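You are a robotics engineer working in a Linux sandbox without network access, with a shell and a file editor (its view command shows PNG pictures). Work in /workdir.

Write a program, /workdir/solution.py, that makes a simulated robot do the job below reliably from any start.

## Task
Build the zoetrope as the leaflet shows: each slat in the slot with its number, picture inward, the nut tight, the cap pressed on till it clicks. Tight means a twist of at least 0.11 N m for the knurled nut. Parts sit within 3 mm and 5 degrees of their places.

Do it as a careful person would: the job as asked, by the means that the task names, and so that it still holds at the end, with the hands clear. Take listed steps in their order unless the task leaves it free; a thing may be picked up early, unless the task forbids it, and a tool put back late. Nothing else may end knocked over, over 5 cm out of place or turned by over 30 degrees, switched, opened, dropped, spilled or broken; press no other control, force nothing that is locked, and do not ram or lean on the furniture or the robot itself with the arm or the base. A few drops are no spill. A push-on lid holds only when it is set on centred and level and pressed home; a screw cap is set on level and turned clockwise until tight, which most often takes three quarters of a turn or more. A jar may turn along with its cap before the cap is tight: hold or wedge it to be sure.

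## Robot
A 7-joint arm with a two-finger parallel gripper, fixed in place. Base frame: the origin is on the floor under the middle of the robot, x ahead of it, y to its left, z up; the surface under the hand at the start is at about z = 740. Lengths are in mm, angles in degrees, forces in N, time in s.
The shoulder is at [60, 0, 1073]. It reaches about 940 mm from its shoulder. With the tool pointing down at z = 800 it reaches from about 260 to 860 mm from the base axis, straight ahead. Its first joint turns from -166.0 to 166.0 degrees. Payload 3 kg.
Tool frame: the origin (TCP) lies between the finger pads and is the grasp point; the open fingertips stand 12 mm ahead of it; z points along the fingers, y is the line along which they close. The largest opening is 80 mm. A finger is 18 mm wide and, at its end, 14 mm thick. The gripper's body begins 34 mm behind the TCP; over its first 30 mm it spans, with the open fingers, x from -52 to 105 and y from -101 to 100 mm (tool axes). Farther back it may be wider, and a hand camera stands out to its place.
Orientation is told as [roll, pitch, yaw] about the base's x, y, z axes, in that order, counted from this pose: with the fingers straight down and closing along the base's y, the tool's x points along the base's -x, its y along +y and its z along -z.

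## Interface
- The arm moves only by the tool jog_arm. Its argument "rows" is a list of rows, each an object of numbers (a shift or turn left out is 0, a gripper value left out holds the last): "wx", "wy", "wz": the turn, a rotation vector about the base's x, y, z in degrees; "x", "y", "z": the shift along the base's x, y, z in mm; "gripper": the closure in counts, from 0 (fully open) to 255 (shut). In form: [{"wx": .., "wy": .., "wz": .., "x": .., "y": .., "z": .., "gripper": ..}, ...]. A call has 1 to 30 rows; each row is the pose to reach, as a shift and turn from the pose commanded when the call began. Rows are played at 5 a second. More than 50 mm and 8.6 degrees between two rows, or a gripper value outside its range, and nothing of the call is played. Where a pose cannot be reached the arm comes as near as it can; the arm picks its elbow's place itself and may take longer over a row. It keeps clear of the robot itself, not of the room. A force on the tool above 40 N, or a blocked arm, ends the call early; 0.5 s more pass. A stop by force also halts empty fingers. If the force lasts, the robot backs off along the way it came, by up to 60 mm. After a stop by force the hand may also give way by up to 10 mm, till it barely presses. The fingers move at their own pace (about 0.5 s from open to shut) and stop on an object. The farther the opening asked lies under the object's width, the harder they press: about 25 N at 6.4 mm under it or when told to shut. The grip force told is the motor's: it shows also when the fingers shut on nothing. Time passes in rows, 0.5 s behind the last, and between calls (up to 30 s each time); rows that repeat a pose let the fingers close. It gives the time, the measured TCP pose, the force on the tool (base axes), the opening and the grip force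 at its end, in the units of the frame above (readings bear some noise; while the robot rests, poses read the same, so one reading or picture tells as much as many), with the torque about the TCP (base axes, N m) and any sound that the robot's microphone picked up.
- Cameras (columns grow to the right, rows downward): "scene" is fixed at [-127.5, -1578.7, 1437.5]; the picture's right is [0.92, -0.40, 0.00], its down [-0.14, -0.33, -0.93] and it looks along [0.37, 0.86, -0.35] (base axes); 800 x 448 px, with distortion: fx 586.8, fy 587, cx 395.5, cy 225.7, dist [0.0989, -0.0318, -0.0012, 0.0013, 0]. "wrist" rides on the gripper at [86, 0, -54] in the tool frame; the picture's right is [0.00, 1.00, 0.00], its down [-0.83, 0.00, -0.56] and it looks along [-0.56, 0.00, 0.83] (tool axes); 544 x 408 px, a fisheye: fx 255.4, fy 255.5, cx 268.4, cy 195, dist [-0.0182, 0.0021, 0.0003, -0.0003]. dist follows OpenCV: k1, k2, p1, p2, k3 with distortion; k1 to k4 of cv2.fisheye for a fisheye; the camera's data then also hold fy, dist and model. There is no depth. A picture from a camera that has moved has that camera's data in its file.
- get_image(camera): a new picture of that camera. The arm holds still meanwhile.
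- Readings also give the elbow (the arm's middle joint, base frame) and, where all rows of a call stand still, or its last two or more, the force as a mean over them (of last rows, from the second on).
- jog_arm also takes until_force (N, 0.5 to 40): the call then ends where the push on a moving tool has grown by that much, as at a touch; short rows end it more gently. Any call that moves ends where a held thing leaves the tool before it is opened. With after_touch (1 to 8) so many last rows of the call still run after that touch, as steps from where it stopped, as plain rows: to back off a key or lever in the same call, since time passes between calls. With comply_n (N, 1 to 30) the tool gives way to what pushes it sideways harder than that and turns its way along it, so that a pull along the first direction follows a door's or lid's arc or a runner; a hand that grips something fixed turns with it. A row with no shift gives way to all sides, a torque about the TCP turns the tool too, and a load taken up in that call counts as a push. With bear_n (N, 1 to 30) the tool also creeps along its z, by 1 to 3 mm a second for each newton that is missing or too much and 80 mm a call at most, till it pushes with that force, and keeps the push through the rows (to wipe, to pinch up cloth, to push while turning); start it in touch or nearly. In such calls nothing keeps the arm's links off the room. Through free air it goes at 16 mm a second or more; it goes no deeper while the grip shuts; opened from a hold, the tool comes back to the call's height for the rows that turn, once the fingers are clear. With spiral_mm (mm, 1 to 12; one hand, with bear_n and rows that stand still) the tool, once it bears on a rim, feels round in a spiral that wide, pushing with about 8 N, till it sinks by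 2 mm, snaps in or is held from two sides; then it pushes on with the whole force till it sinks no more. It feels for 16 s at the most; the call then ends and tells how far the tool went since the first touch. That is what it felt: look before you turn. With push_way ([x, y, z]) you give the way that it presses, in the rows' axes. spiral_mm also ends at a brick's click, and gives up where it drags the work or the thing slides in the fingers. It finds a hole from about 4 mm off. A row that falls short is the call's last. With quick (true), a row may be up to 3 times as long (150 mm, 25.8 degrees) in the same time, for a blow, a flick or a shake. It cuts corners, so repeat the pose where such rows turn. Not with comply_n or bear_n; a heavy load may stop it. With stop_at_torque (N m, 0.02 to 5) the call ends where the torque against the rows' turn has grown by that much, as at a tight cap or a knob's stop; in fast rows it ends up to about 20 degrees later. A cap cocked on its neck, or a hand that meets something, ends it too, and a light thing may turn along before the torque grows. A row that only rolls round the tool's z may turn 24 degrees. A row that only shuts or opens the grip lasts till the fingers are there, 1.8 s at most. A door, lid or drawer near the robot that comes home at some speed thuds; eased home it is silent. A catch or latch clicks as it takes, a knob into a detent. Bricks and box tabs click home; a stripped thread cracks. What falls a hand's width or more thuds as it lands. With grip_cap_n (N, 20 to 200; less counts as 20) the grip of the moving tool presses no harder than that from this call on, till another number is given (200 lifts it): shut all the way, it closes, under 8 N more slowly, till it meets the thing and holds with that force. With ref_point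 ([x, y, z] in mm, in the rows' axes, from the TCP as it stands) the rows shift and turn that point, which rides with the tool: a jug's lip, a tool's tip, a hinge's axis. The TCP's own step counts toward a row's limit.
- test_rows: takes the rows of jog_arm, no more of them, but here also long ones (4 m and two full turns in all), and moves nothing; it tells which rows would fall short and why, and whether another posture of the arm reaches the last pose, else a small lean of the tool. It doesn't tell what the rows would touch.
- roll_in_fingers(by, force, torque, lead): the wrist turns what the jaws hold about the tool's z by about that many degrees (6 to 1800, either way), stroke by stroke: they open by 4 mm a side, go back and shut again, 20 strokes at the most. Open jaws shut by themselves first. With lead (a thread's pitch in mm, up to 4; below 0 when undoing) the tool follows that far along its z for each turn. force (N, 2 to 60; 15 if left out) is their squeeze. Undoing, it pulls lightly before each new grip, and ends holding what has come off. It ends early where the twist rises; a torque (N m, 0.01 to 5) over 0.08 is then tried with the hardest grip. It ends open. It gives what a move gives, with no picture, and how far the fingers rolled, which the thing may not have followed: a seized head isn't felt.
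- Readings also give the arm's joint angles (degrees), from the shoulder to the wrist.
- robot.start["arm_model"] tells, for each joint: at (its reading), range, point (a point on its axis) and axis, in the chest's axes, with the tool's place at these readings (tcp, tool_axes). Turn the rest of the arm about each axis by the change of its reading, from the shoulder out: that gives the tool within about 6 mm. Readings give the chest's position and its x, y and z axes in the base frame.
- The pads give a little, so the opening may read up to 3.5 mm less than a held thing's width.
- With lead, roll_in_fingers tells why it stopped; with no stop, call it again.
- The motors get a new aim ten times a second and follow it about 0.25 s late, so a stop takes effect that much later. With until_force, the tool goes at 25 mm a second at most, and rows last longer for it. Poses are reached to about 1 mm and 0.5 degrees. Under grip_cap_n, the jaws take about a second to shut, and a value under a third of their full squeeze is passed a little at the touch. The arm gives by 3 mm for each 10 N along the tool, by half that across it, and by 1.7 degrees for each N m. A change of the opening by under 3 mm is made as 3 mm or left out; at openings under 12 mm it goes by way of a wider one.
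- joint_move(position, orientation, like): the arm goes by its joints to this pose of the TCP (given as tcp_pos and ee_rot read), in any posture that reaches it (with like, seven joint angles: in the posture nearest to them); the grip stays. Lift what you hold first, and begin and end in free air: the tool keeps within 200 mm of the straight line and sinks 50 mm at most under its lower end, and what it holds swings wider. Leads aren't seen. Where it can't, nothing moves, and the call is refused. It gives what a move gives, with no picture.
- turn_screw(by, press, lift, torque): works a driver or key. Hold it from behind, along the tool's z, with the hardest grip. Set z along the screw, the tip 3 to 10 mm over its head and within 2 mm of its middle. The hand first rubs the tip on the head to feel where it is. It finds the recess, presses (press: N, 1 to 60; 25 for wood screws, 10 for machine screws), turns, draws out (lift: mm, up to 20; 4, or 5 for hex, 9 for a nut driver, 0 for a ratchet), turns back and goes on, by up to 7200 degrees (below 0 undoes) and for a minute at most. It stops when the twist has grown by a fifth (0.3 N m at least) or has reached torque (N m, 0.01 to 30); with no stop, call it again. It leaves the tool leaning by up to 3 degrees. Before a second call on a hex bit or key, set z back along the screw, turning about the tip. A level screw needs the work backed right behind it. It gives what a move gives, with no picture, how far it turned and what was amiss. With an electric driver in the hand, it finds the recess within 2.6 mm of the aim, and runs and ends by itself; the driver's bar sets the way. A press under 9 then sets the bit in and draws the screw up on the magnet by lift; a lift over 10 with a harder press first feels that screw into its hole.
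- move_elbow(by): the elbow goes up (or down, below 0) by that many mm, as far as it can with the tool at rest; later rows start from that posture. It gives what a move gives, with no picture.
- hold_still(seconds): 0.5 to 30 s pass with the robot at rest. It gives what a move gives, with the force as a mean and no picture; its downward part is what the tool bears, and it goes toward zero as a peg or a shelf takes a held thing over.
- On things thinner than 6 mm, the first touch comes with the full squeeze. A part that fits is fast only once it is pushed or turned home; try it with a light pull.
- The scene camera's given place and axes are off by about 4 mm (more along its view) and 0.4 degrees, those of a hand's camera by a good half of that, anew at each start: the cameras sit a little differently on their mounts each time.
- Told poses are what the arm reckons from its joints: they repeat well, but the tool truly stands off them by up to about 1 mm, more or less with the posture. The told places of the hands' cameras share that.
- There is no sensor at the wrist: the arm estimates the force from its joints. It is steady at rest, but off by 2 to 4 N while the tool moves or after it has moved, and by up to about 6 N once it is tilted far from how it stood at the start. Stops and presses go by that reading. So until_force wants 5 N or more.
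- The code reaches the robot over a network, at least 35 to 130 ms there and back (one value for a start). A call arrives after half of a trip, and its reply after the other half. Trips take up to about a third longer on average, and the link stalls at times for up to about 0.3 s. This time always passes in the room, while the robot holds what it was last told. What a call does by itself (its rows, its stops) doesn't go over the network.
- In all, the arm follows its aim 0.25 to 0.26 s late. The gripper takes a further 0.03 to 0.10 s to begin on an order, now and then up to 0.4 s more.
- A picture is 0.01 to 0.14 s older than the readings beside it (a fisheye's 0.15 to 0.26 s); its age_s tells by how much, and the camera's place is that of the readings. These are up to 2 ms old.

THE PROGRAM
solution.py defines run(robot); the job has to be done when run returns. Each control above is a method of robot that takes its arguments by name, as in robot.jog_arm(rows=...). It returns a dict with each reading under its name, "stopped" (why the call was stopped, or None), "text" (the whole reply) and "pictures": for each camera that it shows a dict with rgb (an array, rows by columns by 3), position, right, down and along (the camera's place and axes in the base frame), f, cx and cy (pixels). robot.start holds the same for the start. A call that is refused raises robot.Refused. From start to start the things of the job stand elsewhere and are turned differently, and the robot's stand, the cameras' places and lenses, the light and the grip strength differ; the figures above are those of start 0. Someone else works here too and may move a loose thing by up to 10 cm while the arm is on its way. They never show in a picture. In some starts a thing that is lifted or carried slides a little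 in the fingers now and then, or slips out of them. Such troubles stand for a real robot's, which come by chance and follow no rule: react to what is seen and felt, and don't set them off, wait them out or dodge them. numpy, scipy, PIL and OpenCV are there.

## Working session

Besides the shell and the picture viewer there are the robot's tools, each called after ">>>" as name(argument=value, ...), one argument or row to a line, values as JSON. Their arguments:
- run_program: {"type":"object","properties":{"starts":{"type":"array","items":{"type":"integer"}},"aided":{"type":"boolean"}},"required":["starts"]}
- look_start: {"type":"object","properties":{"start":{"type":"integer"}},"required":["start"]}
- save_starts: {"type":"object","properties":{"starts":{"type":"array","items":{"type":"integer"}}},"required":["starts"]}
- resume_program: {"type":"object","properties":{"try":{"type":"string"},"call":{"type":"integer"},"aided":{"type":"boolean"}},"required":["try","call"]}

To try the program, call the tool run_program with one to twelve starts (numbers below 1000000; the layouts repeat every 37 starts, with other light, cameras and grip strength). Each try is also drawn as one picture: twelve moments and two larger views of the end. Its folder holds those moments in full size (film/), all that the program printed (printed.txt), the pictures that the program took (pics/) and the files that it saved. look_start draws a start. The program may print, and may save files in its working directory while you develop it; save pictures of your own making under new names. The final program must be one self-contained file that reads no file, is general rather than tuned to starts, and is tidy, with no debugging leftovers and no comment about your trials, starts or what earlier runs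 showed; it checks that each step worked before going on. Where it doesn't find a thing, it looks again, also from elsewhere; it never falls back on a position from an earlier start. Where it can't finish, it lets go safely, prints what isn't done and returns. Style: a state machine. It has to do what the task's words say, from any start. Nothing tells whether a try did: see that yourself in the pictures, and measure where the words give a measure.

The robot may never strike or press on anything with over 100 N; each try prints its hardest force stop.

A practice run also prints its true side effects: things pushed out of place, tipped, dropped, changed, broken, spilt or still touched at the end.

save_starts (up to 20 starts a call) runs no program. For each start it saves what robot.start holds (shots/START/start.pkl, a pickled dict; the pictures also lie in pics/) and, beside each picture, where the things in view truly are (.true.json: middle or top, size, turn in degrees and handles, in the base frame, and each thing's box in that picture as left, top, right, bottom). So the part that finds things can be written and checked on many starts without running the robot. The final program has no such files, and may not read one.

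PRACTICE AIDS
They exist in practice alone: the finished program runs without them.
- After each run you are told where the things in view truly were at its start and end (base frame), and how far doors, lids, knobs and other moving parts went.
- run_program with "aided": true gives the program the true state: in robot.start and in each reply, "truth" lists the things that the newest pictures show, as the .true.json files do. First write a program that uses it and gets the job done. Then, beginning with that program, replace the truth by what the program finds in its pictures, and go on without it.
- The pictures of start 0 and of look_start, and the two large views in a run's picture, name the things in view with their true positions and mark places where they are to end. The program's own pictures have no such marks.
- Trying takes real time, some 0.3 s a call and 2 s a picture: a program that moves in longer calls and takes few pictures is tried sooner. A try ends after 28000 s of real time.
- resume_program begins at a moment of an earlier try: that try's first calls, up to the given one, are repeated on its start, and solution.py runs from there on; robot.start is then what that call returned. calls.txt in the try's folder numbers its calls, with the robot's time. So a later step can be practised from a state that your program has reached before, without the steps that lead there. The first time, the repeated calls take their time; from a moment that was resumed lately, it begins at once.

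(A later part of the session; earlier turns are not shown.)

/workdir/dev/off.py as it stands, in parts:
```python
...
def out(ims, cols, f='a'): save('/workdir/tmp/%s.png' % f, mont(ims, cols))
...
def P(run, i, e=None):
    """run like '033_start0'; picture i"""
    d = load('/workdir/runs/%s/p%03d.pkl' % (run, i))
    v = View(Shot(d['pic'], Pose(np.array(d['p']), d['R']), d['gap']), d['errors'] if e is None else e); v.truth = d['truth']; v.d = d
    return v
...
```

```bash
cd /workdir; cat src/10_head.py src/15_kit.py
```

```text
"""Builds the zoetrope of the leaflet, guided by the wrist camera and by touch.

Order: column, bearing, disk, collar, nut, cap, slats 1 to 12, hoop.
Lengths are in mm and angles in degrees, in the robot's base frame.
"""
from collections import Counter
from contextlib import nullcontext, suppress
from copy import copy
from dataclasses import dataclass, replace
from enum import Enum, auto
from functools import cached_property, partial
from itertools import islice, product

import cv2
import numpy as np
from scipy.optimize import least_squares, linear_sum_assignment
from scipy.signal import fftconvolve
from scipy.spatial import cKDTree
from scipy.spatial.transform import Rotation


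class Setback(Exception):
    """A step did not work out and may be tried again."""


class Lost(Setback):
    """A thing does not show where it was."""

    def __init__(self, thing):
        super().__init__(f"the {thing.name} is not where it was")
        self.thing = thing


class GiveUp(Exception):
    """The job cannot be finished."""


# ---------------------------------------------------------------- geometry

FRONT, SIDE, UP = np.eye(3)
TOOL_DOWN = np.diag([-1.0, 1.0, -1.0])


def turn(vector):
    return Rotation.from_rotvec(vector, degrees=True).as_matrix()


def turn_between(start, end):
    return Rotation.from_matrix(end @ start.T).as_rotvec(degrees=True)


def angle_between(start, end):
    return float(np.degrees(np.arccos(np.clip(((start * end).sum() - 1) / 2, -1, 1))))


def heading(angle):
    a = np.radians(angle)
    return np.stack([np.cos(a), np.sin(a), np.zeros_like(a, float)], -1)


def bearing_of(vector):
    return float(np.degrees(np.arctan2(vector[1], vector[0])))


def wrap(angle):
    return (angle + 180) % 360 - 180


def unit(vectors):
    return vectors / (np.linalg.norm(vectors, axis=-1, keepdims=True) + 1e-9)


def at(point, z):
    return np.array([point[0], point[1], z], float)


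def apart(a, b):
    return float(np.hypot(a[0] - b[0], a[1] - b[1]))


def ring(radius, z, count=None):
    count = count or int(radius) + 6
    return radius * heading(np.arange(count) * 360 / count) + z * UP


def lattice(xs, ys, zs):
    return np.stack(np.meshgrid(xs, ys, zs), -1).reshape(-1, 3).astype(float)


def tool_axes(yaw, lean=0.0, roll=0.0):
    """The tool pointing down; a positive lean raises its camera side."""
    return Rotation.from_euler("xyz", [roll, lean, yaw], degrees=True).as_matrix() @ TOOL_DOWN


@dataclass(frozen=True, eq=False)
class Pose:
    """A place with three axes, which stand as columns."""
    place: np.ndarray
    axes: np.ndarray

    @property
    def facing(self):
        return bearing_of(self.axes[:, 0])

    @property
    def tilt(self):
        return float(np.degrees(np.arccos(np.clip(self.axes[2, 2], -1, 1))))

    def world(self, points):
        return self.place + points @ self.axes.T

    def local(self, points):
        return (points - self.place) @ self.axes

    def carry(self, other):
        """A pose that is told in this frame, as seen from outside."""
        return replace(other, place=self.world(other.place), axes=self.axes @ other.axes)

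    def relate(self, other):
        """A pose as told in this frame."""
        return replace(other, place=self.local(other.place), axes=self.axes.T @ other.axes)

    def shifted(self, by):
        return replace(self, place=self.place + by)

    def raised(self, by):
        return self.shifted(by * UP)

    def backed(self, by):
        """A pose of the tool, drawn upward between the planes of its pads."""
        return self.shifted(by * unit(UP - self.axes[2, 1] * self.axes[:, 1]))

    def spun(self, by):
        return replace(self, axes=turn(by * UP) @ self.axes)


def upright(place, facing=0.0):
    return Pose(np.array(place, float), turn(facing * UP))


# ---------------------------------------------------------------- the hand

# Boxes in the tool frame, mirrored in y: x from and to, y from and to, z from and to.
HAND = np.array([[-19, 19, 0, 102, -55, -34], [-25, 25, 0, 102, -100, -55], [-31, 31, 0, 104, -158, -100],
                 [-53, 0, 0, 17, -86, -44], [73, 113, 0, 16, -95, -50], [0, 80, 0, 16, -104, -68]], float)
FINGERS = np.array([[-9, 9, 0, 14.5, -5, 12], [-10, 10, 0, 27, -34, -5]], float)
CAMERA = np.array([86, 0, -54.0])


def box_distance(points, boxes):
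    outside = np.maximum(np.maximum(boxes[:, 0::2] - points[:, None], points[:, None] - boxes[:, 1::2]), 0)
    return np.sqrt((outside ** 2).sum(-1).min(initial=1e6))


def box_depth(boxes, axes):
    """How far below the TCP the lowest corner of mirrored boxes lies."""
    x, y, z = -axes[2]
    return ((x * boxes[:, :2]).max(1) + abs(y) * boxes[:, 3] + (z * boxes[:, 4:]).max(1)).max()


def cylinder_distance(points, origin, axis, start, end, radius):
    """The least distance of points from a cylinder that reaches from start to end along an axis."""
    along = (points - origin) @ axis
    off = np.linalg.norm(points - origin - along[:, None] * axis, axis=1)
    return np.hypot(np.maximum(off - radius, 0), along - np.clip(along, start, end)).min(initial=1e3)


@dataclass(frozen=True, eq=False)
class Grip(Pose):
    """A pose of the tool with its opening, the width it will shut on, and how much it is disliked.

    With a true grip a thing can go straight to its place in the zoetrope.
    """
    opening: float = 80.0
    width: float = 0.0
    cost: float = 0.0
    true: bool = False

    @property
    def fingers(self):
        return FINGERS + np.array([0, 0, 1, 1, 0, 0]) * self.opening / 2

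    @classmethod
    def poke(cls, point, yaw, lean=0.0):
        """The shut fingers with their lowest edge on a point."""
        axes = tool_axes(yaw, lean)
        return cls(point - axes @ [-9 * np.sign(lean), 0, 12], axes, 0, 0, abs(lean))

    def holding(self, tool):
        """The pose of a thing that the tool holds with this grip, which is told in the thing's frame."""
        axes = tool.axes @ self.axes.T
        return Pose(tool.place - axes @ self.place, axes)

    def dearer(self, by):
        return replace(self, cost=self.cost + by)

    def over(self, level):
        """The same grip, raised where its fingertips would touch a level."""
        return self.raised(max(0.0, level + 1.2 + box_depth(self.fingers, self.axes) - self.place[2]))


# ---------------------------------------------------------------- the kit
#
# Each thing has its own frame, with z up from the middle of its underside and x to its front. In that frame it tells
#   points:  points on its surface, to keep clear of;
#   outline: points on its edges, their tangents, and which of them show from an eye;
#   skin:    patches of its surface, as points, normals as long as their areas, and paints (see paint_evidence);
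#   rests:   the turns from upright with which it may be laid on the bench, the best first;
#   tips:    the tilts from those at which it may be let go;
#   flips:   the half turns about its middle that leave its outline as it is;
#   stances: the tilts at which it comes to rest on a level, if it is round;
#   grips:   the ways to take hold of it;
#   rise:    how far the hand has to go straight up from there.

def join(*pieces):
    return tuple(np.concatenate(column) for column in zip(*pieces))


def circle_edge(radius, z, count, shows=True):
    return ring(radius, z, count), np.cross(UP, ring(1, 0, count)), np.broadcast_to(shows, count)


def line_edge(points, tangent, shows=True):
    return points, np.broadcast_to(tangent, points.shape), np.broadcast_to(shows, len(points))


def wall_view(eye, radius, z, count):
    """How squarely the eye looks at a round wall, at each point of a ring on it."""
    return (unit(eye - ring(radius, z, count)) * ring(1, 0, count)).sum(1)


def wall_edges(eye, radius, low, high):
    """The two lines along which a round wall turns away from the eye."""
    distance = max(radius, np.hypot(*eye[:2]))
    graze, heights = np.degrees(np.arccos(radius / distance)), lattice(0, 0, np.arange(low + 2, high - 1, 2))
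    return join(*(line_edge(radius * heading(bearing_of(eye) + by) + heights, UP, abs(eye[2] - low) < 4 * distance)
                  for by in (graze, -graze)))


def patches(points, normals, area, paint=0):
    return points, np.broadcast_to(normals * area / len(points), points.shape), np.full(len(points), paint)


def wall_patches(radius, low, high):
    return join(*(patches(ring(radius, z, 14), ring(1, 0, 14), 2 * np.pi * radius * (high - low) / 3)
                  for z in np.interp([0.1, 0.5, 0.9], [0, 1], [low, high])))


def posed(outline, *poses):
    """The outline of things that stand at these poses within a frame."""
    def together(eye):
        pieces = (outline(pose.local(eye)) for pose in poses)
        return join(*((pose.world(points), tangents @ pose.axes.T, shows)
                      for pose, (points, tangents, shows) in zip(poses, pieces)))
    return together


class Thing:
    name = ""
    slots = ()
    rests = flips = (0 * UP,)
    stances = ()
    tips = (0, 12, -12, 24, -24)
    rise = 45

    @cached_property
    def box(self):
        return np.stack([self.points.min(0), self.points.max(0)], 1).reshape(1, 6)

    @cached_property
    def middle(self):
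        return self.box[0, 5] / 2 * UP

    @cached_property
    def straight(self):
        """The grips from straight above."""
        return [grip for grip in self.grips if grip.cost == 0]

    def lying(self, spot, axes):
        """Its pose with these axes, its middle over a spot, and its lowest point as high as that."""
        return Pose(spot - at(axes @ self.middle, (self.points @ axes[2]).min()), axes)


class Round(Thing):
    """A small turned part with a hole through it, which is the same either way up."""
    rests = flips = (0 * UP, 180 * SIDE)
    tips = tuple(range(-36, 37, 6))
    stances = (0, 90)
    slides = True

    def __init__(self, name, tint, radius, height, hole, grip, bevel=0.1):
        self.name, self.tint = name, tint
        self.radius, self.height, self.hole, self.grip, self.bevel = radius, height, hole, grip, bevel

    @cached_property
    def points(self):
        return np.concatenate([ring(r, z) for r in (3, self.radius) for z in (0, self.height)])

    def rim(self, eye, radius, z, up):
        """The edge of a face that looks up or down."""
        return circle_edge(radius - self.bevel, z, 40, (wall_view(eye, radius, z, 40) > 0) | (up * (eye[2] - z) > 0))

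    def bore(self, eye):
        return join(circle_edge(self.hole, self.height, 20, eye[2] > self.height),
                    circle_edge(self.hole, 0, 20, eye[2] < 0))

    def outline(self, eye):
        r, h = self.radius, self.height
        return join(self.rim(eye, r, 0, -1), self.rim(eye, r, h, 1), wall_edges(eye, r, 0, h), self.bore(eye))

    @cached_property
    def skin(self):
        r, h = self.radius, self.height
        return join(wall_patches(r, 0, h), *(patches(ring(0.75 * r, z, 14), up * UP, np.pi * r * r)
                                             for z, up in ((0, -1), (h, 1))))

    @cached_property
    def grips(self):
        """Straight from above; leaning or off its middle, to reach farther; or from any side, to stand it up again."""
        width, slip = 2 * self.radius, min(6.5, self.height / 2 - 1)
        grips = []
        for yaw, lean, off in product(np.arange(0, 360, 7.5), (0, 10, -10, 16, -18, 20, 24, 28, 32, 36, 44),
                                      (0, slip, -slip)):
            straight = lean == 0 and off == 0
            true = straight or self.slides
            grips.append(Grip(off * heading(yaw) + self.grip * UP, tool_axes(yaw, lean), width + 14, width,
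                              15 * (not straight) + 30 * (not true) + abs(lean) + 2 * abs(off), true))
        grips += [Grip(slip * heading(yaw) + (self.grip + 4.5) * UP, tool_axes(yaw, 30), width + 14, width, 130)
                  for yaw in np.arange(0, 360, 3.75)]
        for yaw, lean in product(range(0, 360, 15), range(-180, 180, 3)):
            tilt = min(abs(wrap(lean + rest[1] - 12)) for rest in self.rests)
            grips.append(Grip(self.middle, tool_axes(yaw, lean), width + 14, width, 150 + 6 * max(tilt - 36, 0)))
        return grips


class Fastener(Round):
    """A part for the spindle's tip, which has to be the right way up; from its head it is first laid on its side."""
    rests = flips = Thing.flips
    tips = (*Round.tips, 90, -90, 96, -96, 102, -102, 108, -108, 180)
    stances = (0, 90, 180)
    slides = False


class Nut(Fastener):
    """A knurled disc with a boss under it."""
    stances = (*Fastener.stances, 42)
    BOSS, NECK, UNDERSIDE = 7, 4, 6.5

    def outline(self, eye):
        r, low, high = self.radius, self.UNDERSIDE, self.height
        points, tangents, shows = join(self.rim(eye, self.BOSS, 0, -1), wall_edges(eye, self.BOSS, 0, self.NECK))
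        passing = points + (eye - points) * ((low - points[:, 2:]) / (eye[2] - points[:, 2:] + 1e-9))
        boss = points, tangents, shows & ((eye[2] < low) | (np.hypot(*passing.T[:2]) > r))
        return join(self.rim(eye, r, low, -1), self.rim(eye, r, high, 1), wall_edges(eye, r, low, high), boss,
                    self.bore(eye))

    @cached_property
    def skin(self):
        r, low = self.radius, self.UNDERSIDE
        return join(wall_patches(r, low, self.height), patches(ring(0.75 * r, self.height, 14), UP, np.pi * r * r),
                    patches(ring(0.75 * r, low, 14), -UP, np.pi * r * r), wall_patches(self.BOSS, 0, low))


class Cap(Fastener):
    """A short tube under a dome."""

    def outline(self, eye):
        r, centre = self.radius, (self.height - self.radius) * UP
        sight = unit(eye - centre)
        side = unit(np.cross(UP, sight))
        round_it = ring(1, 0, 40) @ np.array([side, np.cross(sight, side), sight])
        return join(self.rim(eye, r, 0, -1), wall_edges(eye, r, 0, centre[2]), circle_edge(self.hole, 0, 20, eye[2] < 0),
                    (centre + r * round_it, np.cross(sight, round_it), round_it[:, 2] > -0.01))

    @cached_property
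    def skin(self):
        r, wall = self.radius, self.height - self.radius
        domes = (ring(np.sqrt(1 - z * z), z, 14) for z in (0.17, 0.5, 0.87))
        return join(wall_patches(r, 0, wall), patches(ring(0.75 * r, 0, 14), -UP, np.pi * r * r),
                    *(patches(r * dome + wall * UP, dome, 2 * np.pi * r * r / 3) for dome in domes))


class Disk(Round):
    """The drum's slotted floor with its hub; its x points to slot 1."""
    rests = flips = Thing.flips
    tips, stances = Thing.tips, Thing.stances
    RADIUS, FLOOR, RIM, SLOTS = 100.5, 6.2, 14.7, 87.9

    @cached_property
    def points(self):
        return np.concatenate([ring(r, z) for r, z in ((self.RADIUS, 0), (self.RADIUS, self.RIM), (91, self.RIM),
                                                       (82, self.RIM), (self.radius, self.height), (20, 12))])

    @cached_property
    def slots(self):
        return [upright(self.SLOTS * heading(out) + self.FLOOR * UP, out + 180) for out in range(0, -360, -30)]

    def floor(self, eye, turned, filled):
        """Points along twelve rays on its floor, and which are hidden by neither the hub nor a filled slot's slat."""
        angle, radius = (m.ravel() for m in np.meshgrid(turned - 30 * np.arange(12), np.arange(34, 76, 4.0)))
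        points = radius[:, None] * heading(angle) + self.FLOOR * UP
        sight = (eye - points) / np.linalg.norm((eye - points)[:, :2], axis=1, keepdims=True)
        to_axis = -(points * sight)[:, :2].sum(1)
        miss = radius ** 2 - to_axis ** 2
        hidden = (to_axis > 0) & (miss < self.radius ** 2) & (to_axis * sight[:, 2] < 75)
        wall = points + (to_axis + np.sqrt(self.SLOTS ** 2 - miss))[:, None] * sight
        for slot in filled:
            _, side, up = slot.local(wall).T
            hidden |= (wall[:, :2] @ slot.place[:2] > 0) & (abs(side) < 24) & (up < Slat.HEIGHT + 4)
        return points, heading(angle), ~hidden

    def outline(self, eye, filled=()):
        """The dark lines between the sectors of its floor."""
        return self.floor(eye, 15, filled)


class Foot(Thing):
    name = "foot"
    RADIUS, EDGE, TOP, SHOULDER, SPINDLE = 67, 8.3, 22, 112, 137
    points = np.concatenate([ring(RADIUS, EDGE), ring(45, 15), ring(22, TOP),
                             *(ring(4, z) for z in range(SPINDLE, TOP, -8))])

    def outline(self, eye):
        return circle_edge(self.RADIUS, self.EDGE, 120, wall_view(eye, self.RADIUS, self.EDGE, 120) < 0)


class Hoop(Thing):
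    name, tint = "hoop", "red"
    rise = 80
    INNER, OUTER, SKIRT, HEIGHT = 83.4, 98.2, 98.5, 14
    points = np.concatenate([ring(INNER, HEIGHT), ring(91, HEIGHT), ring(SKIRT, HEIGHT), ring(SKIRT, 0)])
    skin = join(patches(ring(86, HEIGHT, 24), UP, 4200), patches(ring(96, HEIGHT, 24), UP, 4200),
                patches(ring(SKIRT, 6, 24), ring(1, 0, 24), 8700))

    def outline(self, eye):
        wall_shows = wall_view(eye, self.OUTER, self.HEIGHT, 90) > -0.1 * unit(eye)[2]
        far = -wall_view(eye, self.INNER, self.HEIGHT, 90)
        return join(circle_edge(self.OUTER, self.HEIGHT, 90, ~wall_shows), circle_edge(self.SKIRT, 0, 90, wall_shows),
                    circle_edge(self.INNER, self.HEIGHT, 90, (far < 0.1) | (far > 0.8)),
                    circle_edge(self.SKIRT - 1, 0, 90, far > 0.85))

    @cached_property
    def grips(self):
        width = self.OUTER - self.INNER
        return [Grip((self.INNER + width / 2) * heading(out) + 17 * UP, tool_axes(out + 90 * side, lean), 34, width,
                     2 * abs(lean), True) for out, side, lean in product(range(0, 360, 15), (1, -1), (0, 20))]


class Slat(Thing):
    """A picture slat: black, with a white panel on its front that bears a ball of its own hue."""
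    rests = (90 * SIDE, -90 * SIDE, 90 * FRONT, -90 * FRONT, 0 * UP)
    flips = (0 * UP, 180 * FRONT, 180 * SIDE, 180 * UP)
    rise = 110
    WIDTH, THICK, HEIGHT, PANEL_BOTTOM, PANEL_TOP = 41, 5, 96, 22, 65.5
    HUES = np.array([2, 16, 32, 50, 80, 127, 169, 194, 228, 268, 306, 341])
    points = lattice([-THICK / 2, THICK / 2], np.linspace(-WIDTH / 2, WIDTH / 2, 7), np.linspace(0, HEIGHT, 11))

    def __init__(self, number):
        self.number, self.name, self.hue = number, f"slat {number}", self.HUES[number - 1]
        self.ball = np.array([self.THICK / 2, 0, 32.5 + 21.7 * np.sin(np.pi * (number - 1) / 12)])

    @cached_property
    def skin(self):
        """Its front, its back with a small pale numeral near the foot, and its rims."""
        x, y, across = self.THICK / 2, self.WIDTH / 2, [-16, -6, 6, 16]
        return join(patches(lattice(x, across, [4, 10, 92]), FRONT, 850),
                    patches(lattice(x, [-16, 16], [70, 77, 85]), FRONT, 500),
                    patches(lattice(x, [-14, 14], [26, 35, 44, 53, 61]), FRONT, 900, paint=1),
                    patches(lattice(x, [-14, 0, 14], 17), FRONT, 300, paint=2),
                    patches(self.ball + lattice(0, [-4, 4], [-4, 4]), FRONT, 900, paint=2),
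                    patches(lattice(-x, [-16, 16], np.arange(4, 93, 11)), -FRONT, 2200),
                    patches(lattice(-x, 0, [4, 48, 72, 92]), -FRONT, 1200),
                    patches(lattice(-x, [-2, 2], [21, 24, 27]), -FRONT, 300, paint=1),
                    *(patches(lattice(0, side * y, [4, 33, 63, 92]), side * SIDE, 300) for side in (1, -1)),
                    *(patches(lattice(0, [-16, 16], z), up * UP, 130) for z, up in ((0, -1), (self.HEIGHT, 1))))

    def outline(self, eye):
        """The edges of its box that part a face in sight from a hidden one."""
        half, pieces = np.array([self.THICK, self.WIDTH, self.HEIGHT]) / 2, []
        for along, count in enumerate((3, 7, 10)):
            run, others = np.eye(3)[along], np.delete(np.eye(3), along, 0)
            for signs in product((1, -1), repeat=2):
                faces = signs * (others @ (eye - self.middle)) > others @ half
                points = self.middle + half * (signs @ others + np.linspace(-1, 1, count + 2)[1:-1, None] * run)
                pieces.append(line_edge(points, run, faces.sum() == 1))
        return join(*pieces)

    @classmethod
    def head(cls, eye):
        """The outline of its black head while it stands."""
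        across, down, back = np.arange(-16, 17, 4), cls.HEIGHT - np.arange(3, 28, 4), -np.sign(eye[0]) * cls.THICK / 2
        sides = (line_edge(lattice(back if side * eye[1] > cls.WIDTH / 2 else -back, side * cls.WIDTH / 2, down), UP)
                 for side in (1, -1))
        return join(line_edge(lattice(back, across, cls.HEIGHT), SIDE),
                    line_edge(lattice(cls.THICK / 2, across, cls.PANEL_TOP), SIDE, eye[0] > 30), *sides)

    @cached_property
    def grips(self):
        """By its faces, leaning in its plane; or, for when it has fallen, by its edges from the front or the back."""
        leans = (0, 8, -8, 16, -16, 22, -22, 30, 38, 45, -45, -60, 89)
        faces = [Grip(np.array([0, off, self.HEIGHT - depth]), tool_axes(90 * side, lean), 22, self.THICK,
                      abs(lean) + 30 * (abs(lean) > 22) + abs(off) + cost, True)
                 for side, lean, off, (depth, cost) in product((1, -1), leans, (0, 10, -10), ((8, 0), (4, 4), (-3, 60)))]
        edges = [Grip(height * UP - 6 * tool_axes(yaw, lean)[:, 2], tool_axes(yaw, lean), self.WIDTH + 18, self.WIDTH,
                      60 + abs(height - 68) / 2 + abs(abs(lean) - 50) / 4)
                 for yaw, lean, height in product((0, 180), (-48, -56, -68, -89, 72, 89, -115), (68, 82, 48, 28, 12))]
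        return faces + edges

    @cached_property
    def pinches(self):
        """Grips on its very top, which may lean across it, with the opening that just cages it."""
        poses = ((tool_axes(90 * side, 0, roll), np.radians(roll))
                 for side, roll in product((1, -1), (0, 10, -10, 20, -20, 28, -28)))
        return [Grip((self.HEIGHT - 3) * UP - 8 * axes[:, 2], axes, 24, 6.2 * np.cos(roll) + 6 * abs(np.sin(roll)),
                     2 * abs(np.degrees(roll))) for axes, roll in poses]


class Rack(Thing):
    name = "rack"
    FLOOR, RIM = 6, 19
    points = lattice(np.linspace(-28, 28, 5), np.linspace(-160, 160, 41), RIM)
    slots = [upright(place) for place in lattice(0, np.arange(-130, 131, 52), FLOOR)]


class Leaflet(Thing):
    """The leaflet on its easel; its frame stands in the middle of its lower edge."""
    name = "leaflet"
    WIDTH = 420
    points = np.concatenate([*(lattice(-z / np.sqrt(3), np.linspace(-210, 210, 54), z) for z in range(0, 271, 10)),
                             lattice(np.arange(-195, 0, 15), np.linspace(-210, 210, 28), 3)])


COLUMN = Round("column", "brown", 18, 36, 4.1, grip=26, bevel=0.9)
BEARING = Round("bearing", "grey", 15, 10, 3.9, grip=13.5)
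DISK = Disk("disk", "brown", 16, 34, 3.8, grip=28)
COLLAR = Round("collar", "grey", 12, 9, 4.0, grip=13.5)
NUT = Nut("nut", "brass", 14, 14, 3.1, grip=13.5, bevel=0.3)
CAP = Cap("cap", "red", 9, 18, 3.0, grip=16)
FOOT, HOOP, LEAFLET, RACKS = Foot(), Hoop(), Leaflet(), (Rack(), Rack())
STACK = (COLUMN, BEARING, DISK, COLLAR, NUT, CAP)
SLATS = tuple(Slat(number) for number in range(1, 13))
ORDER = (*STACK, *SLATS, HOOP)

# Each thing's place in the zoetrope: what carries it, and its pose on that.
HOMES = {**{part: (FOOT, upright(z * UP)) for part, z in zip(STACK, (22, 58, 68, 102, 113, 128))},
         **{slat: (DISK, slot) for slat, slot in zip(SLATS, DISK.slots)},
         HOOP: (DISK, upright((Disk.FLOOR + Slat.HEIGHT + 3 - Hoop.HEIGHT) * UP))}
```

```bash
cd /workdir; cat src/30_arm.py src/75_pilot.py src/50_edges.py; cat dev/off.py dev/t21.py dev/t18.py
```

```text
# ---------------------------------------------------------------- the arm

class Chain:
    """The arm's kinematics, from the model that the robot tells at the start."""

    def __init__(self, start):
        model = start["arm_model"]
        chest = Pose(np.array(start["chest position"], float), np.array(start["chest axes"], float).T)
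        self.rest = np.array(model["at"], float)
        self.limits = np.array(model["range"], float)
        self.points = chest.world(np.array(model["point"], float))
        self.axes = unit(np.array(model["axis"], float) @ chest.axes.T)
        self.tool = chest.carry(Pose(np.array(model["tcp"], float), np.array(model["tool_axes"], float).T))
        self.shoulder = self.points[1]
        self.cross = np.array([np.cross(np.eye(3), axis) for axis in self.axes])

    def forward(self, joints):
        """The tool's pose, and each joint's point and axis."""
        spin, shift = np.eye(3), np.zeros(3)
        points, axes = np.empty((7, 3)), np.empty((7, 3))
        for i, a in enumerate(np.radians(joints - self.rest)):
            points[i], axes[i] = spin @ self.points[i] + shift, spin @ self.axes[i]
            k = self.cross[i]
            spin = spin @ (np.eye(3) + np.sin(a) * k + (1 - np.cos(a)) * k @ k)
            shift = points[i] - spin @ self.points[i]
        return Pose(spin @ self.tool.place + shift, spin @ self.tool.axes), points, axes

    def azimuth(self, point):
        return bearing_of(point - self.shoulder)

    def polar(self, reach, azimuth, z):
        return at(self.shoulder + reach * heading(azimuth), z)

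    def spans(self, pose):
        """Whether the wrist of this pose lies within the stretched arm's length."""
        x, y, z = pose.local(self.shoulder) + 207 * UP
        return np.hypot(z, np.hypot(x, y) - 88) < 717.5

    def solve(self, pose, near=None):
        """Elbow-up joint angles for a pose, or None if it is out of reach."""
        if not self.spans(pose):
            return None
        if near is None:
            azimuth = self.azimuth(pose.world(-207 * UP))
            near = [azimuth, 20, 0, 110, 0, 45, wrap(azimuth - bearing_of(pose.axes[:, 1]) + 135) - 45]
        joints = np.array(near, float)
        for _ in range(40):
            tool, points, pivots = self.forward(joints)
            miss = np.r_[pose.place - tool.place, 200 * np.radians(turn_between(tool.axes, pose.axes)),
                         -30 * np.radians(joints[2])]
            if np.linalg.norm(miss[:6]) < 0.3 and abs(miss[6]) < 3:
                break
            slope = np.vstack([np.cross(pivots, tool.place - points).T, 200 * pivots.T, 30 * np.eye(7)[2]])
            step = np.degrees(np.linalg.solve(slope.T @ slope + 20 * np.eye(7), slope.T @ miss))
            joints += step * min(1.0, 25 / (np.abs(step).max() + 1e-9))
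            joints[3] = max(joints[3], 33.0)
        else:
            return None
        margin = np.array([50, 4, 4, 1, 4, 4, 5])
        inside = (joints > self.limits[:, 0] + margin) & (joints < self.limits[:, 1] - margin)
        return joints if inside.all() else None


class Arm:
    """Moves in absolute poses: tool is the pose last read, aim the pose last commanded."""

    def __init__(self, robot):
        self.robot = robot
        self.chain = Chain(robot.start)
        self.errors = np.zeros(9)
        self.heard = ""
        self._note(robot.start)
        self.aim = self.tool

    def _note(self, reply):
        roll, lean, yaw = reply["ee_rot"]
        self.reply = reply
        self.tool = Pose(np.array(reply["tcp_pos"], float), tool_axes(yaw, lean, roll))
        self.joints = np.array(reply["joint angles"], float)
        self.moment = np.array(reply["moment"], float)
        self.gap = float(reply["finger_gap"])
        self.heard += "".join(line for line in reply.get("text", "").splitlines() if line.startswith("heard"))
        return reply

    @property
    def heard_click(self):
        return "snap" in self.heard or "click" in self.heard

    def _ask(self, control, **arguments):
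        try:
            return self._note(getattr(self.robot, control)(**arguments))
        except self.robot.Refused as refusal:
            raise Setback(f"{control} was refused: {refusal}") from refusal

    def call(self, control, **arguments):
        """A control that leaves the commanded pose where the tool ends up."""
        self._ask(control, **arguments)
        self.aim = self.tool
        return self.reply

    def play(self, poses, opening=None, **options):
        """Plays poses as rows; tells whether all of them were reached."""
        for first in range(0, len(poses), 30):
            rows = []
            for pose in poses[first:first + 30]:
                values = np.r_[pose.place - self.aim.place, turn_between(self.aim.axes, pose.axes)]
                rows.append(dict(zip(("x", "y", "z", "wx", "wy", "wz"), map(float, values))))
                if opening is not None:
                    rows[-1]["gripper"] = int(round(255 * (1 - min(opening, 80) / 80)))
            reply = self._ask("jog_arm", rows=rows, **options)
            if reply["stopped"] or "out of reach" in reply["text"]:
                self.aim = self.tool
                return False
            self.aim = Pose(pose.place, pose.axes)
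        return True

    def follow(self, poses, opening=None):
        """Plays poses through which nothing should be in the way."""
        if not self.play(poses, opening):
            raise Setback(f"a move ended early: {self.reply['stopped'] or 'out of reach'}")

    def rows_to(self, goal, step=25.0, swing=6.0, rest=0):
        """A straight way, of at most step mm and swing degrees a row, with rows of rest at its end."""
        shift, spin = goal.place - self.aim.place, turn_between(self.aim.axes, goal.axes)
        count = int(max(1, np.ceil(np.linalg.norm(shift) / step), np.ceil(np.linalg.norm(spin) / swing)))
        shares = [i / count for i in range(1, count + 1)] + [1.0] * rest
        return [Pose(self.aim.place + s * shift, turn(s * spin) @ self.aim.axes) for s in shares]

    def line(self, goal, opening=None, **pace):
        self.follow(self.rows_to(goal, **pace), opening)

    def lift(self, by, **pace):
        self.line(self.aim.raised(by), **pace)

    def feel(self, goal, force, step=2.0):
        """Goes towards a pose; tells whether it met something on the way."""
        return not self.play(self.rows_to(goal, step=step), until_force=force)

    def wipe(self, goal, force):
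        """Slides over to a pose while bearing down on what the fingers touch."""
        rows = self.rows_to(replace(goal, place=at(goal.place, self.aim.place[2])), step=6, swing=4)
        self.play(rows, bear_n=force, push_way=[0, 0, -1])
        self.aim = self.tool

    def fingers(self, opening, rows=3):
        self.play([self.aim] * rows, opening)

    def swing_to(self, goal, joints):
        """A move by the joints, which also sets the elbow right; where that is refused, rows go the same way."""
        angles = Rotation.from_matrix(goal.axes @ TOOL_DOWN).as_euler("xyz", degrees=True)
        try:
            self.call("joint_move", position=goal.place.tolist(), orientation=angles.tolist(), like=joints.tolist())
        except Setback:
            for passed in np.linspace(self.joints, joints, int(np.abs(joints - self.joints).max() / 12) + 2)[1:-1]:
                self.line(self.chain.forward(passed)[0])
            self.line(goal, rest=1)
        if self.reply["stopped"] or np.linalg.norm(self.tool.place - goal.place) > 6:
            raise Setback(f"a swing ended early: {self.reply['stopped'] or 'out of reach'}")
        self.aim = Pose(goal.place, goal.axes)

    def settle(self, seconds=0.5):
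        self._ask("hold_still", seconds=seconds)

    def look(self):
        self.settle()
        picture = self.robot.get_image(camera="wrist")["pictures"]["wrist"]
        return View(Shot(picture, self.tool, self.gap), self.errors)


# ---------------------------------------------------------------- moving clear of things

class Pilot:
    """Chooses poses that the arm reaches with room to spare, and takes it there over the top of things.

    Its load is the thing in the hand with the grip on it, told in that thing's frame.
    """

    def __init__(self, arm, bench):
        self.arm, self.chain, self.bench = arm, arm.chain, bench
        self.load = None

    def room(self, grip, solids):
        """The hand's least distance from the bench and these points; the fingers may come nearer."""
        local = grip.local(solids[np.abs(solids - grip.place).max(1) < 220])
        local[:, 1] = abs(local[:, 1])
        return min(box_distance(local, HAND), 3 * box_distance(local, grip.fingers),
                   grip.place[2] - box_depth(HAND, grip.axes) - self.bench.table)

    def link_room(self, joints, solids):
        """The least distance of the wrist and the forearm from these points."""
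        tool, points, pivots = self.chain.forward(joints)
        wrist = points[5]
        near = solids[solids[:, 2] > min(wrist[2], tool.place[2] + 100) - 100]
        return min(cylinder_distance(near, tool.place, tool.axes[:, 2], -290, -105, 45),
                   cylinder_distance(near, wrist, pivots[5], -50, 135, 52),
                   cylinder_distance(near, wrist + 80 * pivots[5], pivots[4], -180, 0, 50),
                   cylinder_distance(near, wrist, pivots[4], -400, -100, 60),
                   wrist[2] - 70 - self.bench.table)

    def reaches(self, poses, solids=np.zeros((1, 3))):
        for pose in poses:
            joints = self.chain.solve(pose)
            if joints is None or self.link_room(joints, solids) < 5:
                return False
        return True

    def choose(self, grips, without=(), rises=(0,), least=4, accept=lambda grip: True):
        """The least disliked grip that has room and is in reach at all these rises; None if there is none."""
        solids, best = self.bench.solids(without), None
        for grip in sorted(grips, key=lambda grip: grip.cost):
            if best and grip.cost >= best.cost:
                break
            way = [grip.backed(rise) for rise in rises]
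            if not all(map(self.chain.spans, way)):
                continue
            room = min(self.room(pose, solids) for pose in (*way, way[0].backed(45), way[0].backed(90)))
            grip = grip.dearer(max(25 - room, 0) ** 2 / 8)
            if room > least and (not best or grip.cost < best.cost) and self.reaches(way, solids) and accept(grip):
                best = grip
        return best

    def within_reach(self, pose):
        """The nearest pose at this height and azimuth that the arm reaches; None if there is none."""
        inward = heading(self.chain.azimuth(pose.place)) * np.sign(550 - apart(pose.place, self.chain.shoulder))
        poses = (pose.shifted(by * inward) for by in range(0, 200, 10))
        return next((pose for pose in poses if self.chain.solve(pose) is not None), None)

    def aloft(self, pose):
        """The nearest pose within reach that is above everything; None if there is none."""
        return self.within_reach(pose.raised(max(0.0, self.clear_height(pose) - pose.place[2])))

    def _climb(self, pose, height):
        """Poses from here up to a height, straight above it as far as the arm's reach allows."""
        way = [pose]
        for z in np.linspace(pose.place[2], height, int(np.ceil((height - pose.place[2]) / 30)) + 1)[1:]:
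            way.append(self.within_reach(way[-1].raised(z - way[-1].place[2])))
            if way[-1] is None:
                return None
        return way

    def clear_height(self, tool):
        """The TCP's height at which the fingers and the load pass over everything but the leaflet."""
        drop = 14.0
        if self.load:
            thing, grip = self.load
            drop = max(drop, tool.place[2] - grip.holding(tool).world(thing.points)[:, 2].min())
        return self.bench.tallest() + drop + 16

    def _swing_is_clear(self, start, end, solids):
        for joints in np.linspace(start, end, int(np.abs(end - start).max() / 4) + 2):
            tool = self.chain.forward(joints)[0]
            room = min(self.room(Grip(tool.place, tool.axes), solids), self.link_room(joints, solids))
            if self.load:
                thing, grip = self.load
                room = min(room, box_distance(grip.holding(tool).local(solids), thing.box))
            if room < 12:
                return False
        return True

    def _route(self, goal):
        """The way up, the joints to swing through and the way down."""
        arm, solids = self.arm, self.bench.solids()
        solids = solids[solids[:, 2] > self.bench.table + 60]
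        lowest = max(self.clear_height(arm.aim), self.clear_height(goal), arm.aim.place[2], goal.place[2])
        for height, via in product(np.arange(lowest, max(1100, lowest + 50), 40), (False, True)):
            up, down = self._climb(arm.aim, height), self._climb(goal, height)
            end = self.chain.solve(down[-1]) if up and down else None
            if end is None:
                continue
            start = self.chain.solve(up[-1], arm.joints)
            stops = [arm.joints if start is None else start, end]
            if via:
                middle = (stops[0] + end) / 2
                stops.insert(1, np.r_[middle[0], -15, 0, 130, 0, 60, middle[6]])
            if all(self._swing_is_clear(a, b, solids) for a, b in zip(stops, stops[1:])):
                return up, stops, down[::-1]
        raise Setback("there is no clear way to the next pose")

    def travel(self, goal):
        """Goes up, swings across and comes down to a grip; empty fingers take its opening on the way."""
        arm = self.arm
        up, stops, down = self._route(goal)
        arm.follow(up[1:])
        if not self.load and abs(arm.gap - goal.opening) > 3:
            arm.fingers(goal.opening, 1)
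        legs = [joints for a, b in zip(stops, stops[1:])
                for joints in np.linspace(a, b, int(abs(b[0] - a[0]) / 60) + 2)[1:]]
        for joints in legs[:-1]:
            arm.swing_to(self.chain.forward(joints)[0], joints)
        arm.swing_to(down[0], legs[-1])
        arm.follow(down[1:])


# ---------------------------------------------------------------- fitting outlines

def edge_offsets(view, points, normals, reach, lines):
    """How far along its normal each point's sharpest edge (or dark line) lies, and how sharp it is."""
    pixel = np.linalg.norm(points - view.origin, axis=1) / view.focal[0]
    count = int(np.ceil(3 * reach / pixel.min())) + 5
    ticks = np.arange(-count, count + 1) * pixel[:, None] / 3
    line = points[:, None] + ticks[..., None] * normals[:, None]
    along = (unit(np.cross(normals, points - view.origin)) * pixel[:, None])[:, None]
    colours, shown = view.sample(line)
    colours = (colours + view.sample(line + along)[0] + view.sample(line - along)[0]) / 3
    if lines:
        bright = np.log(cv2.GaussianBlur(colours.max(2), (0, 0), 1.5, sigmaY=1e-3) + 10)
        sharp = (bright[:, 8:] + bright[:, :-8]) / 2 - bright[:, 4:-4]
    else:
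        colours = cv2.GaussianBlur(colours, (0, 0), 1.5, sigmaY=1e-3)
        change = np.linalg.norm(colours[:, 5:-3] - colours[:, 3:-5], axis=2)
        sharp = change / (np.linalg.norm(colours, axis=2).mean(1, keepdims=True) + 10)
    ticks, each = ticks[:, 4:-4], np.arange(len(points))
    near = (abs(ticks) <= reach + pixel[:, None] / 2) & shown[:, :-8] & shown[:, 8:]
    peak = (sharp * near)[:, 1:-1].argmax(1) + 1
    before, top, after = (sharp[each, peak + k] for k in (-1, 0, 1))
    bend = np.minimum(before + after - 2 * top, -1e-9)
    offsets = ticks[each, peak] + pixel / 3 * np.clip((before - after) / (2 * bend), -1, 1)
    in_sight = near[:, count - 4]
    return offsets, np.where(in_sight & near[each, peak] & (top >= before) & (top >= after), top, 0.0), in_sight


def robust_solve(slopes, values, weights, scale, spread, expected):
    """Weighted least squares that lets go of outliers and keeps within a spread of what is expected."""
    answer, stiff = np.zeros(slopes.shape[1]), (scale / spread) ** 2
    for width in (4, 2, 1, 1, 1):
        w = weights / (1 + ((values - slopes @ answer) / (width * scale)) ** 2) ** 2
        answer = np.linalg.solve((slopes.T * w) @ slopes + np.diag(stiff), (slopes.T * w) @ values + stiff * expected)
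    return answer, values - slopes @ answer


@dataclass
class Fit:
    """A fitted pose, with masks (view by point) of the outline's points in sight and of those on an edge."""
    pose: Pose
    seen: np.ndarray
    met: np.ndarray

    def share(self, least=12):
        return self.met.sum() / max(self.seen.sum(), least)


# How far a fit may stray, along and about a thing's own axes.
SLIDING = np.array([10, 10, 0.01, 0.01, 0.01, 0.01])
TURNING = np.array([10, 10, 0.01, 0.01, 0.01, 6])
SWIVELLING = np.array([10, 10, 0.01, 0.01, 0.01, 20])
TILTING = np.array([10, 10, 10, 5, 5, 0.01])
FREE = np.array([5, 5, 5, 4, 4, 3.0])
BETWEEN_PADS = np.array([8, 0.3, 8, 0.3, 4, 0.3])


def fit_outline(views, outline, start, spread, reach, lines=False):
    """Moves a thing's outline from a starting pose onto the edges in the pictures."""
    x, pose = np.zeros(6), start
    slack = 0.3 + min(np.linalg.norm(view.origin - start.place) for view in views) / 350
    for reach in np.maximum(reach / np.array([1, 2, 4, 8]), 1.6 * slack):
        slopes, values, weights, seen = [], [], [], []
        for view in views:
            eye = pose.local(view.origin)
            points, tangents, shows = outline(eye)
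            normals = unit(np.cross(tangents, points - eye))
            offsets, sharp, in_sight = edge_offsets(view, pose.world(points), normals @ pose.axes.T, reach, lines)
            slopes.append(np.c_[normals, np.radians(np.cross(points, normals))])
            values.append(offsets)
            weights.append(np.clip(sharp / (0.15 if lines else 0.08), 0, 1) ** 2 * shows)
            seen.append(in_sight & shows)
        slopes, values, weights = map(np.concatenate, (slopes, values, weights))
        step, left = robust_solve(slopes, values, weights, reach / 4, spread, -x)
        x = x + step
        pose = start.carry(Pose(x[:3], turn(x[3:])))
    return Fit(pose, np.array(seen), ((weights > 0.1) & (abs(left) < slack)).reshape(len(views), -1))


def fit_stance(views, part, spot):
    """The best fit of a round part that lies on a level spot in one of its stances."""
    fits = []
    for tilt in part.stances:
        lying = part.lying(0 * UP, turn(tilt * SIDE))
        for way in range(0, 360, 45 if tilt % 180 else 360):
            fit = fit_outline(views, posed(part.outline, lying), upright(spot, way), SWIVELLING, 5)
            fits.append(replace(fit, pose=fit.pose.carry(lying)))
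    return max(fits, key=lambda fit: 2 * fit.met.sum() - fit.seen.sum())


def slat_lean(views, slot):
    """How far a slat in the drum leans outward, by the top edge of its white panel; nan where it is not seen."""
    leans = np.arange(-6.5, 6.6, 0.25)
    edge = lattice(Slat.THICK / 2, np.r_[-17:-10:2, 11:18:2], Slat.PANEL_TOP)
    bands = edge + np.array([-2.6, -1.0, 1.0, 2.6])[:, None, None] * UP
    points = slot.world(np.einsum("lij,bpj->lbpi", turn(-leans[:, None] * SIDE), bands))
    total, weight = 0.0, 0.0
    for view in views:
        squareness = unit(slot.local(view.origin) - edge.mean(0))[0]
        colours, shown = view.sample(points)
        bright = np.log(colours.min(-1) + 10).mean(-1)
        contrast = bright[:, :2].mean(1) - bright[:, 2:].mean(1)
        if squareness > 0.25 and shown.all() and contrast.max() > 0.4:
            total, weight = total + squareness * leans[contrast.argmax()], weight + squareness
    return total / weight if weight else np.nan


import sys, os, builtins; sys.path.insert(0,'/workdir/dev')
os.chdir('/workdir/tmp')
exec(open('/workdir/dev/sol.py').read() + open('/workdir/dev/rec.py').read().split('def _rec_look')[0])
print = builtins.print
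from vu import load, save, mont, plane
import glob
np.set_printoptions(precision=2, suppress=True, linewidth=170)
def S(f):
    d = load(f); return Shot(d['pic'], Pose(np.array(d['p']), d['R']), d['gap'])
def draw(v, outline=None, fit=None, i=0, s=1.5, crop=None, pose=None, im=None):
    if im is None: im = cv2.resize(v.shot.picture['rgb'], None, fx=s, fy=s, interpolation=cv2.INTER_CUBIC)
    if outline is None: return im
    pose = pose or fit.pose
    pts, _, shows = outline(pose.local(v.origin))
    Q = (v.pixels(pose.world(pts)) + .5) * s - .5
    for p, a, g in zip(Q, fit.seen[i] if fit else shows, fit.met[i] if fit else shows):
        if a: cv2.circle(im, tuple(p.round().astype(int)), 1, (0, 255, 0) if g else (0, 0, 255), -1)
    if crop:
        c = Q.mean(0).astype(int); im = np.pad(im, ((crop, crop), (crop, crop), (0, 0)))[max(c[1], 0):c[1] + 2 * crop, max(c[0], 0):c[0] + 2 * crop]
    return im
def out(ims, cols, f='a'): save('/workdir/tmp/%s.png' % f, mont(ims, cols))
T = load('/workdir/data/T.pkl')
def true(s, n):
    k = [k for k in T[s] if n in k]
    return T[s][k[0]] if k else []
def surv(s):
    f = '/workdir/data/%d/cal.pkl' % s
    e, t = load(f) if os.path.exists(f) else (np.zeros(9), 740.0)
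    return [View(S(f), e) for f in ['/workdir/data/%d/s%d.pkl' % (s, k) for k in range(11)] if os.path.exists(f)], t
def P(run, i, e=None):
    """run like '033_start0'; picture i"""
    d = load('/workdir/runs/%s/p%03d.pkl' % (run, i))
    v = View(Shot(d['pic'], Pose(np.array(d['p']), d['R']), d['gap']), d['errors'] if e is None else e); v.truth = d['truth']; v.d = d
    return v
class FakeRobot:
    def __init__(self, s): self.start = load('/workdir/shots/%d/start.pkl' % (s % 37))
def job_at(run, i):
    """The job as it stood at picture i of a run."""
    v = P(run, i); job = Job(FakeRobot(0)); job.arm.chain = Chain(load('/workdir/runs/%s/start.pkl' % run))
    unpack(job.bench, v.d['bench']); job.arm.errors = v.d['errors']; job.arm.aim = job.arm.tool = v.shot.tool
    job.pilot.load = v.d['load'] and (unkey(v.d['load'][0]), Grip(**v.d['load'][1]))
    return job
def layout(s):
    job = Job(FakeRobot(s)); unpack(job.bench, load('/workdir/data/%d/bench2.pkl' % s)); return job
from off import *
def crop(v, p, half=45, s=4):
    c = v.pixels(np.array(p, float)).round().astype(int); im = np.pad(v.shot.picture['rgb'], ((half, half), (half, half), (0, 0)))
    c = np.clip(c, 0, [543, 407]); return cv2.resize(im[c[1]:c[1] + 2 * half, c[0]:c[0] + 2 * half], None, fx=s, fy=s, interpolation=cv2.INTER_CUBIC)
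def truth(v, name): return [(t['centre'], t.get('tilt'), t.get('size')) for t in v.truth if name in t['name']]
if __name__ == '__main__':
    ims = []
    for run, name, thing, idx in (('044_start100', 'nut', NUT, (34, 35, 39, 40)), ('044_start103', 'nut', NUT, (35, 36, 40, 41)), ('044_start104', 'nut', NUT, (34, 35, 39, 40)), ('044_start111', 'cap', CAP, (37, 38, 42, 43))):
        for i in idx:
            v = P(run, i); j = job_at(run, i); ld = j.pilot.load
            p = ld[1].holding(v.shot.tool).world(thing.middle) if ld else j.bench.pose(thing).world(thing.middle)
            t = truth(v, name); print(run, i, p, t)
            if t: p = t[0][0]
            ims.append(crop(v, p, s=3))
    out(ims, 4)
from off import *
import time
def job_state(run, call):
    d = load('/workdir/runs/%s/state_%04d.pkl' % (run, call)); job = Job(FakeRobot(0)); job.arm.chain = job.pilot.chain = Chain(load('/workdir/runs/%s/start.pkl' % run))
    job.planner = Planner(job.arm, job.bench)
    unpack(job.bench, d['bench']); job.arm.errors = d['errors']; job.arm.aim = job.arm.tool = Pose(*d['aim']); job.thing = unkey(d['thing'])
    job.pilot.load = d['load'] and (unkey(d['load'][0]), Grip(**d['load'][1]))
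    return job
def why(job, thing):
    b, pl = job.bench, job.planner.pilot
    pose = b.pose(thing); ground = max(b.table, pose.world(thing.points)[:, 2].min()); solids = b.solids((thing,))
    print(thing.name, pose.world(thing.middle), pose.axes)
    c = Counter(); rows = []
    for g0 in thing.grips:
        g = pose.carry(g0).over(ground)
        if not from_above(g): continue
        way = [g.backed(r) for r in (0, thing.rise)]
        sp = [bool(pl.chain.spans(w)) for w in way]
        room = [round(pl.room(p, solids), 1) for p in (*way, way[0].backed(45), way[0].backed(90))]
        re = [pl.reaches([w], solids) for w in way]
        rows.append((g0.true, round(g0.cost), round(180 - g.tilt), sp, room, re))
    for r in rows[:: max(1, len(rows) // 24)]: print('  ', r)
if __name__ == '__main__':
    for run, call in (('042_start13', 467), ('042_start13', 595)):
        job = job_state(run, call); why(job, job.thing)
```

```bash
cd /workdir/dev; cat > t40.py <<E
from off import *
ims=[]
for i in (46,47,51,52): ims.append(P('054_start140',i).shot.picture['rgb'])
for i in (104,105,108,109,115,116): ims.append(P('054_start139',i).shot.picture['rgb'])
out(ims[:4],2,'a'); out(ims[4:],3,'b')
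E
python3 t40.py; grep -n "" ../runs/054_start139/log.txt | sed -n '55,100p' | cut -c1-200
```

```text
55:SEARCH slat 7 t=825 p=68 c=464
56:   hunt p72 0.61 0.48 0.21 0.08 0.08 0.05 0.00 [537. 349. 792.] tilt 0 true tilt 0 err [ 0.  0. -2.]
57:   hunt p76 0.63 0.63 0.63 0.62 [537. 349. 792.] tilt 0 true tilt 0 err [-0.  0. -2.]
58:   confirm 0.63 [537. 349. 792.] tilt 0 true tilt 0 err [-0.  0. -2.]
59:   FOUND slat 7 rack [532. 349. 794.] tilt 0 true tilt 0 err [-5. -0. -0.]
60:   slow SEARCH 8
61:FETCH slat 7 t=870 p=76 c=491
62:SEAT_SLAT slat 7 t=891 p=77 c=504
63:FETCH slat 8 t=910 p=79 c=518
64:SEAT_SLAT slat 8 t=928 p=80 c=532
65:   ! 533 jog_arm t=929 [606.3, -326.2, 924.9] 0.0 stopped in row 3: the held thing left the tool; the commanded pose is now the measured one [] -1.1 
66:  TROUBLE a move ended early: stopped in row 3: the held thing left the tool; the commanded pose is now the measured one
67:RECOVER slat 8 t=929 p=80 c=533
68:  TROUBLE a move ended early: stopped in row 3: the held thing left the tool; the commanded pose is now the measured one
69:SEARCH slat 8 t=934 p=80 c=536
70:   hunt p84 0.62 0.61 0.20 0.11 0.07 0.06 0.03 [ 608. -326.  793.] tilt 1 true tilt 0 err [ 1. -0. -1.]
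71:   hunt p88 0.65 0.65 0.65 0.35 [ 608. -326.  793.] tilt 1 true tilt 0 err [ 1. -0. -1.]
72:   confirm 0.65 [ 608. -326.  793.] tilt 1 true tilt 0 err [ 1. -0. -1.]
73:   FOUND slat 8 rack [ 606. -327.  794.] tilt 0 true tilt 0 err [-1. -1. -0.]
74:   slow SEARCH 8
75:FETCH slat 8 t=980 p=88 c=563
76:SEAT_SLAT slat 8 t=999 p=89 c=576
77:FETCH slat 9 t=1018 p=91 c=589
78:SEAT_SLAT slat 9 t=1036 p=92 c=603
79:FETCH slat 10 t=1059 p=94 c=616
80:   grip slat 10 tilt 8 cost 9 w 5 True
81:SEAT_SLAT slat 10 t=1076 p=95 c=630
82:FETCH slat 11 t=1097 p=97 c=643
83:   grip slat 11 tilt 38 cost 69 w 5 True
84:SEAT_SLAT slat 11 t=1115 p=98 c=657
85:FETCH slat 12 t=1136 p=100 c=671
86:   grip slat 12 tilt 16 cost 19 w 5 True
87:SEAT_SLAT slat 12 t=1154 p=101 c=685
88:   HAND slat 12 p 101 off [2.9 0.  1.1] tilt 0 gap 5.0
89:   HAND slat 12 p 102 off [ 3.3 -0.7  0.6] tilt 0 gap 5.0
90:   sink -1.8 of 5.5 [338.3 -37.  822.6] [-0.4, -2.5, 1.8]
91:   sink -2.1 of 5.5 [335.1 -33.8 822.6] [-0.8, -0.9, 1.4]
92:   sink -2.1 of 5.5 [339.5 -35.8 822.6] [-0.7, -1.6, 0.3]
93:   sink -1.8 of 5.5 [337.  -38.3 822.6] [-1.5, -1.7, 3.2]
94:   sink -1.1 of 5.5 [339.3 -38.1 822.6] [-2.0, 0.0, 3.4]
95:   sink -1.6 of 5.5 [337.2 -36.  822.6] [-1.5, -2.0, 1.6]
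96:  TROUBLE the slat 12 does not go in
97:RECOVER slat 12 t=1198 p=103 c=713
98:   HAND slat 12 p 103 off [ 8.1 -0.   1.9] tilt 14 gap 5.0
99:   held [7.7 0.2 5.6] turn 3.6 [287. 146. 973.] tilt 13 true tilt 14 err [ 3.  2. -3.]
100:SEAT_SLAT slat 12 t=1205 p=104 c=719
```

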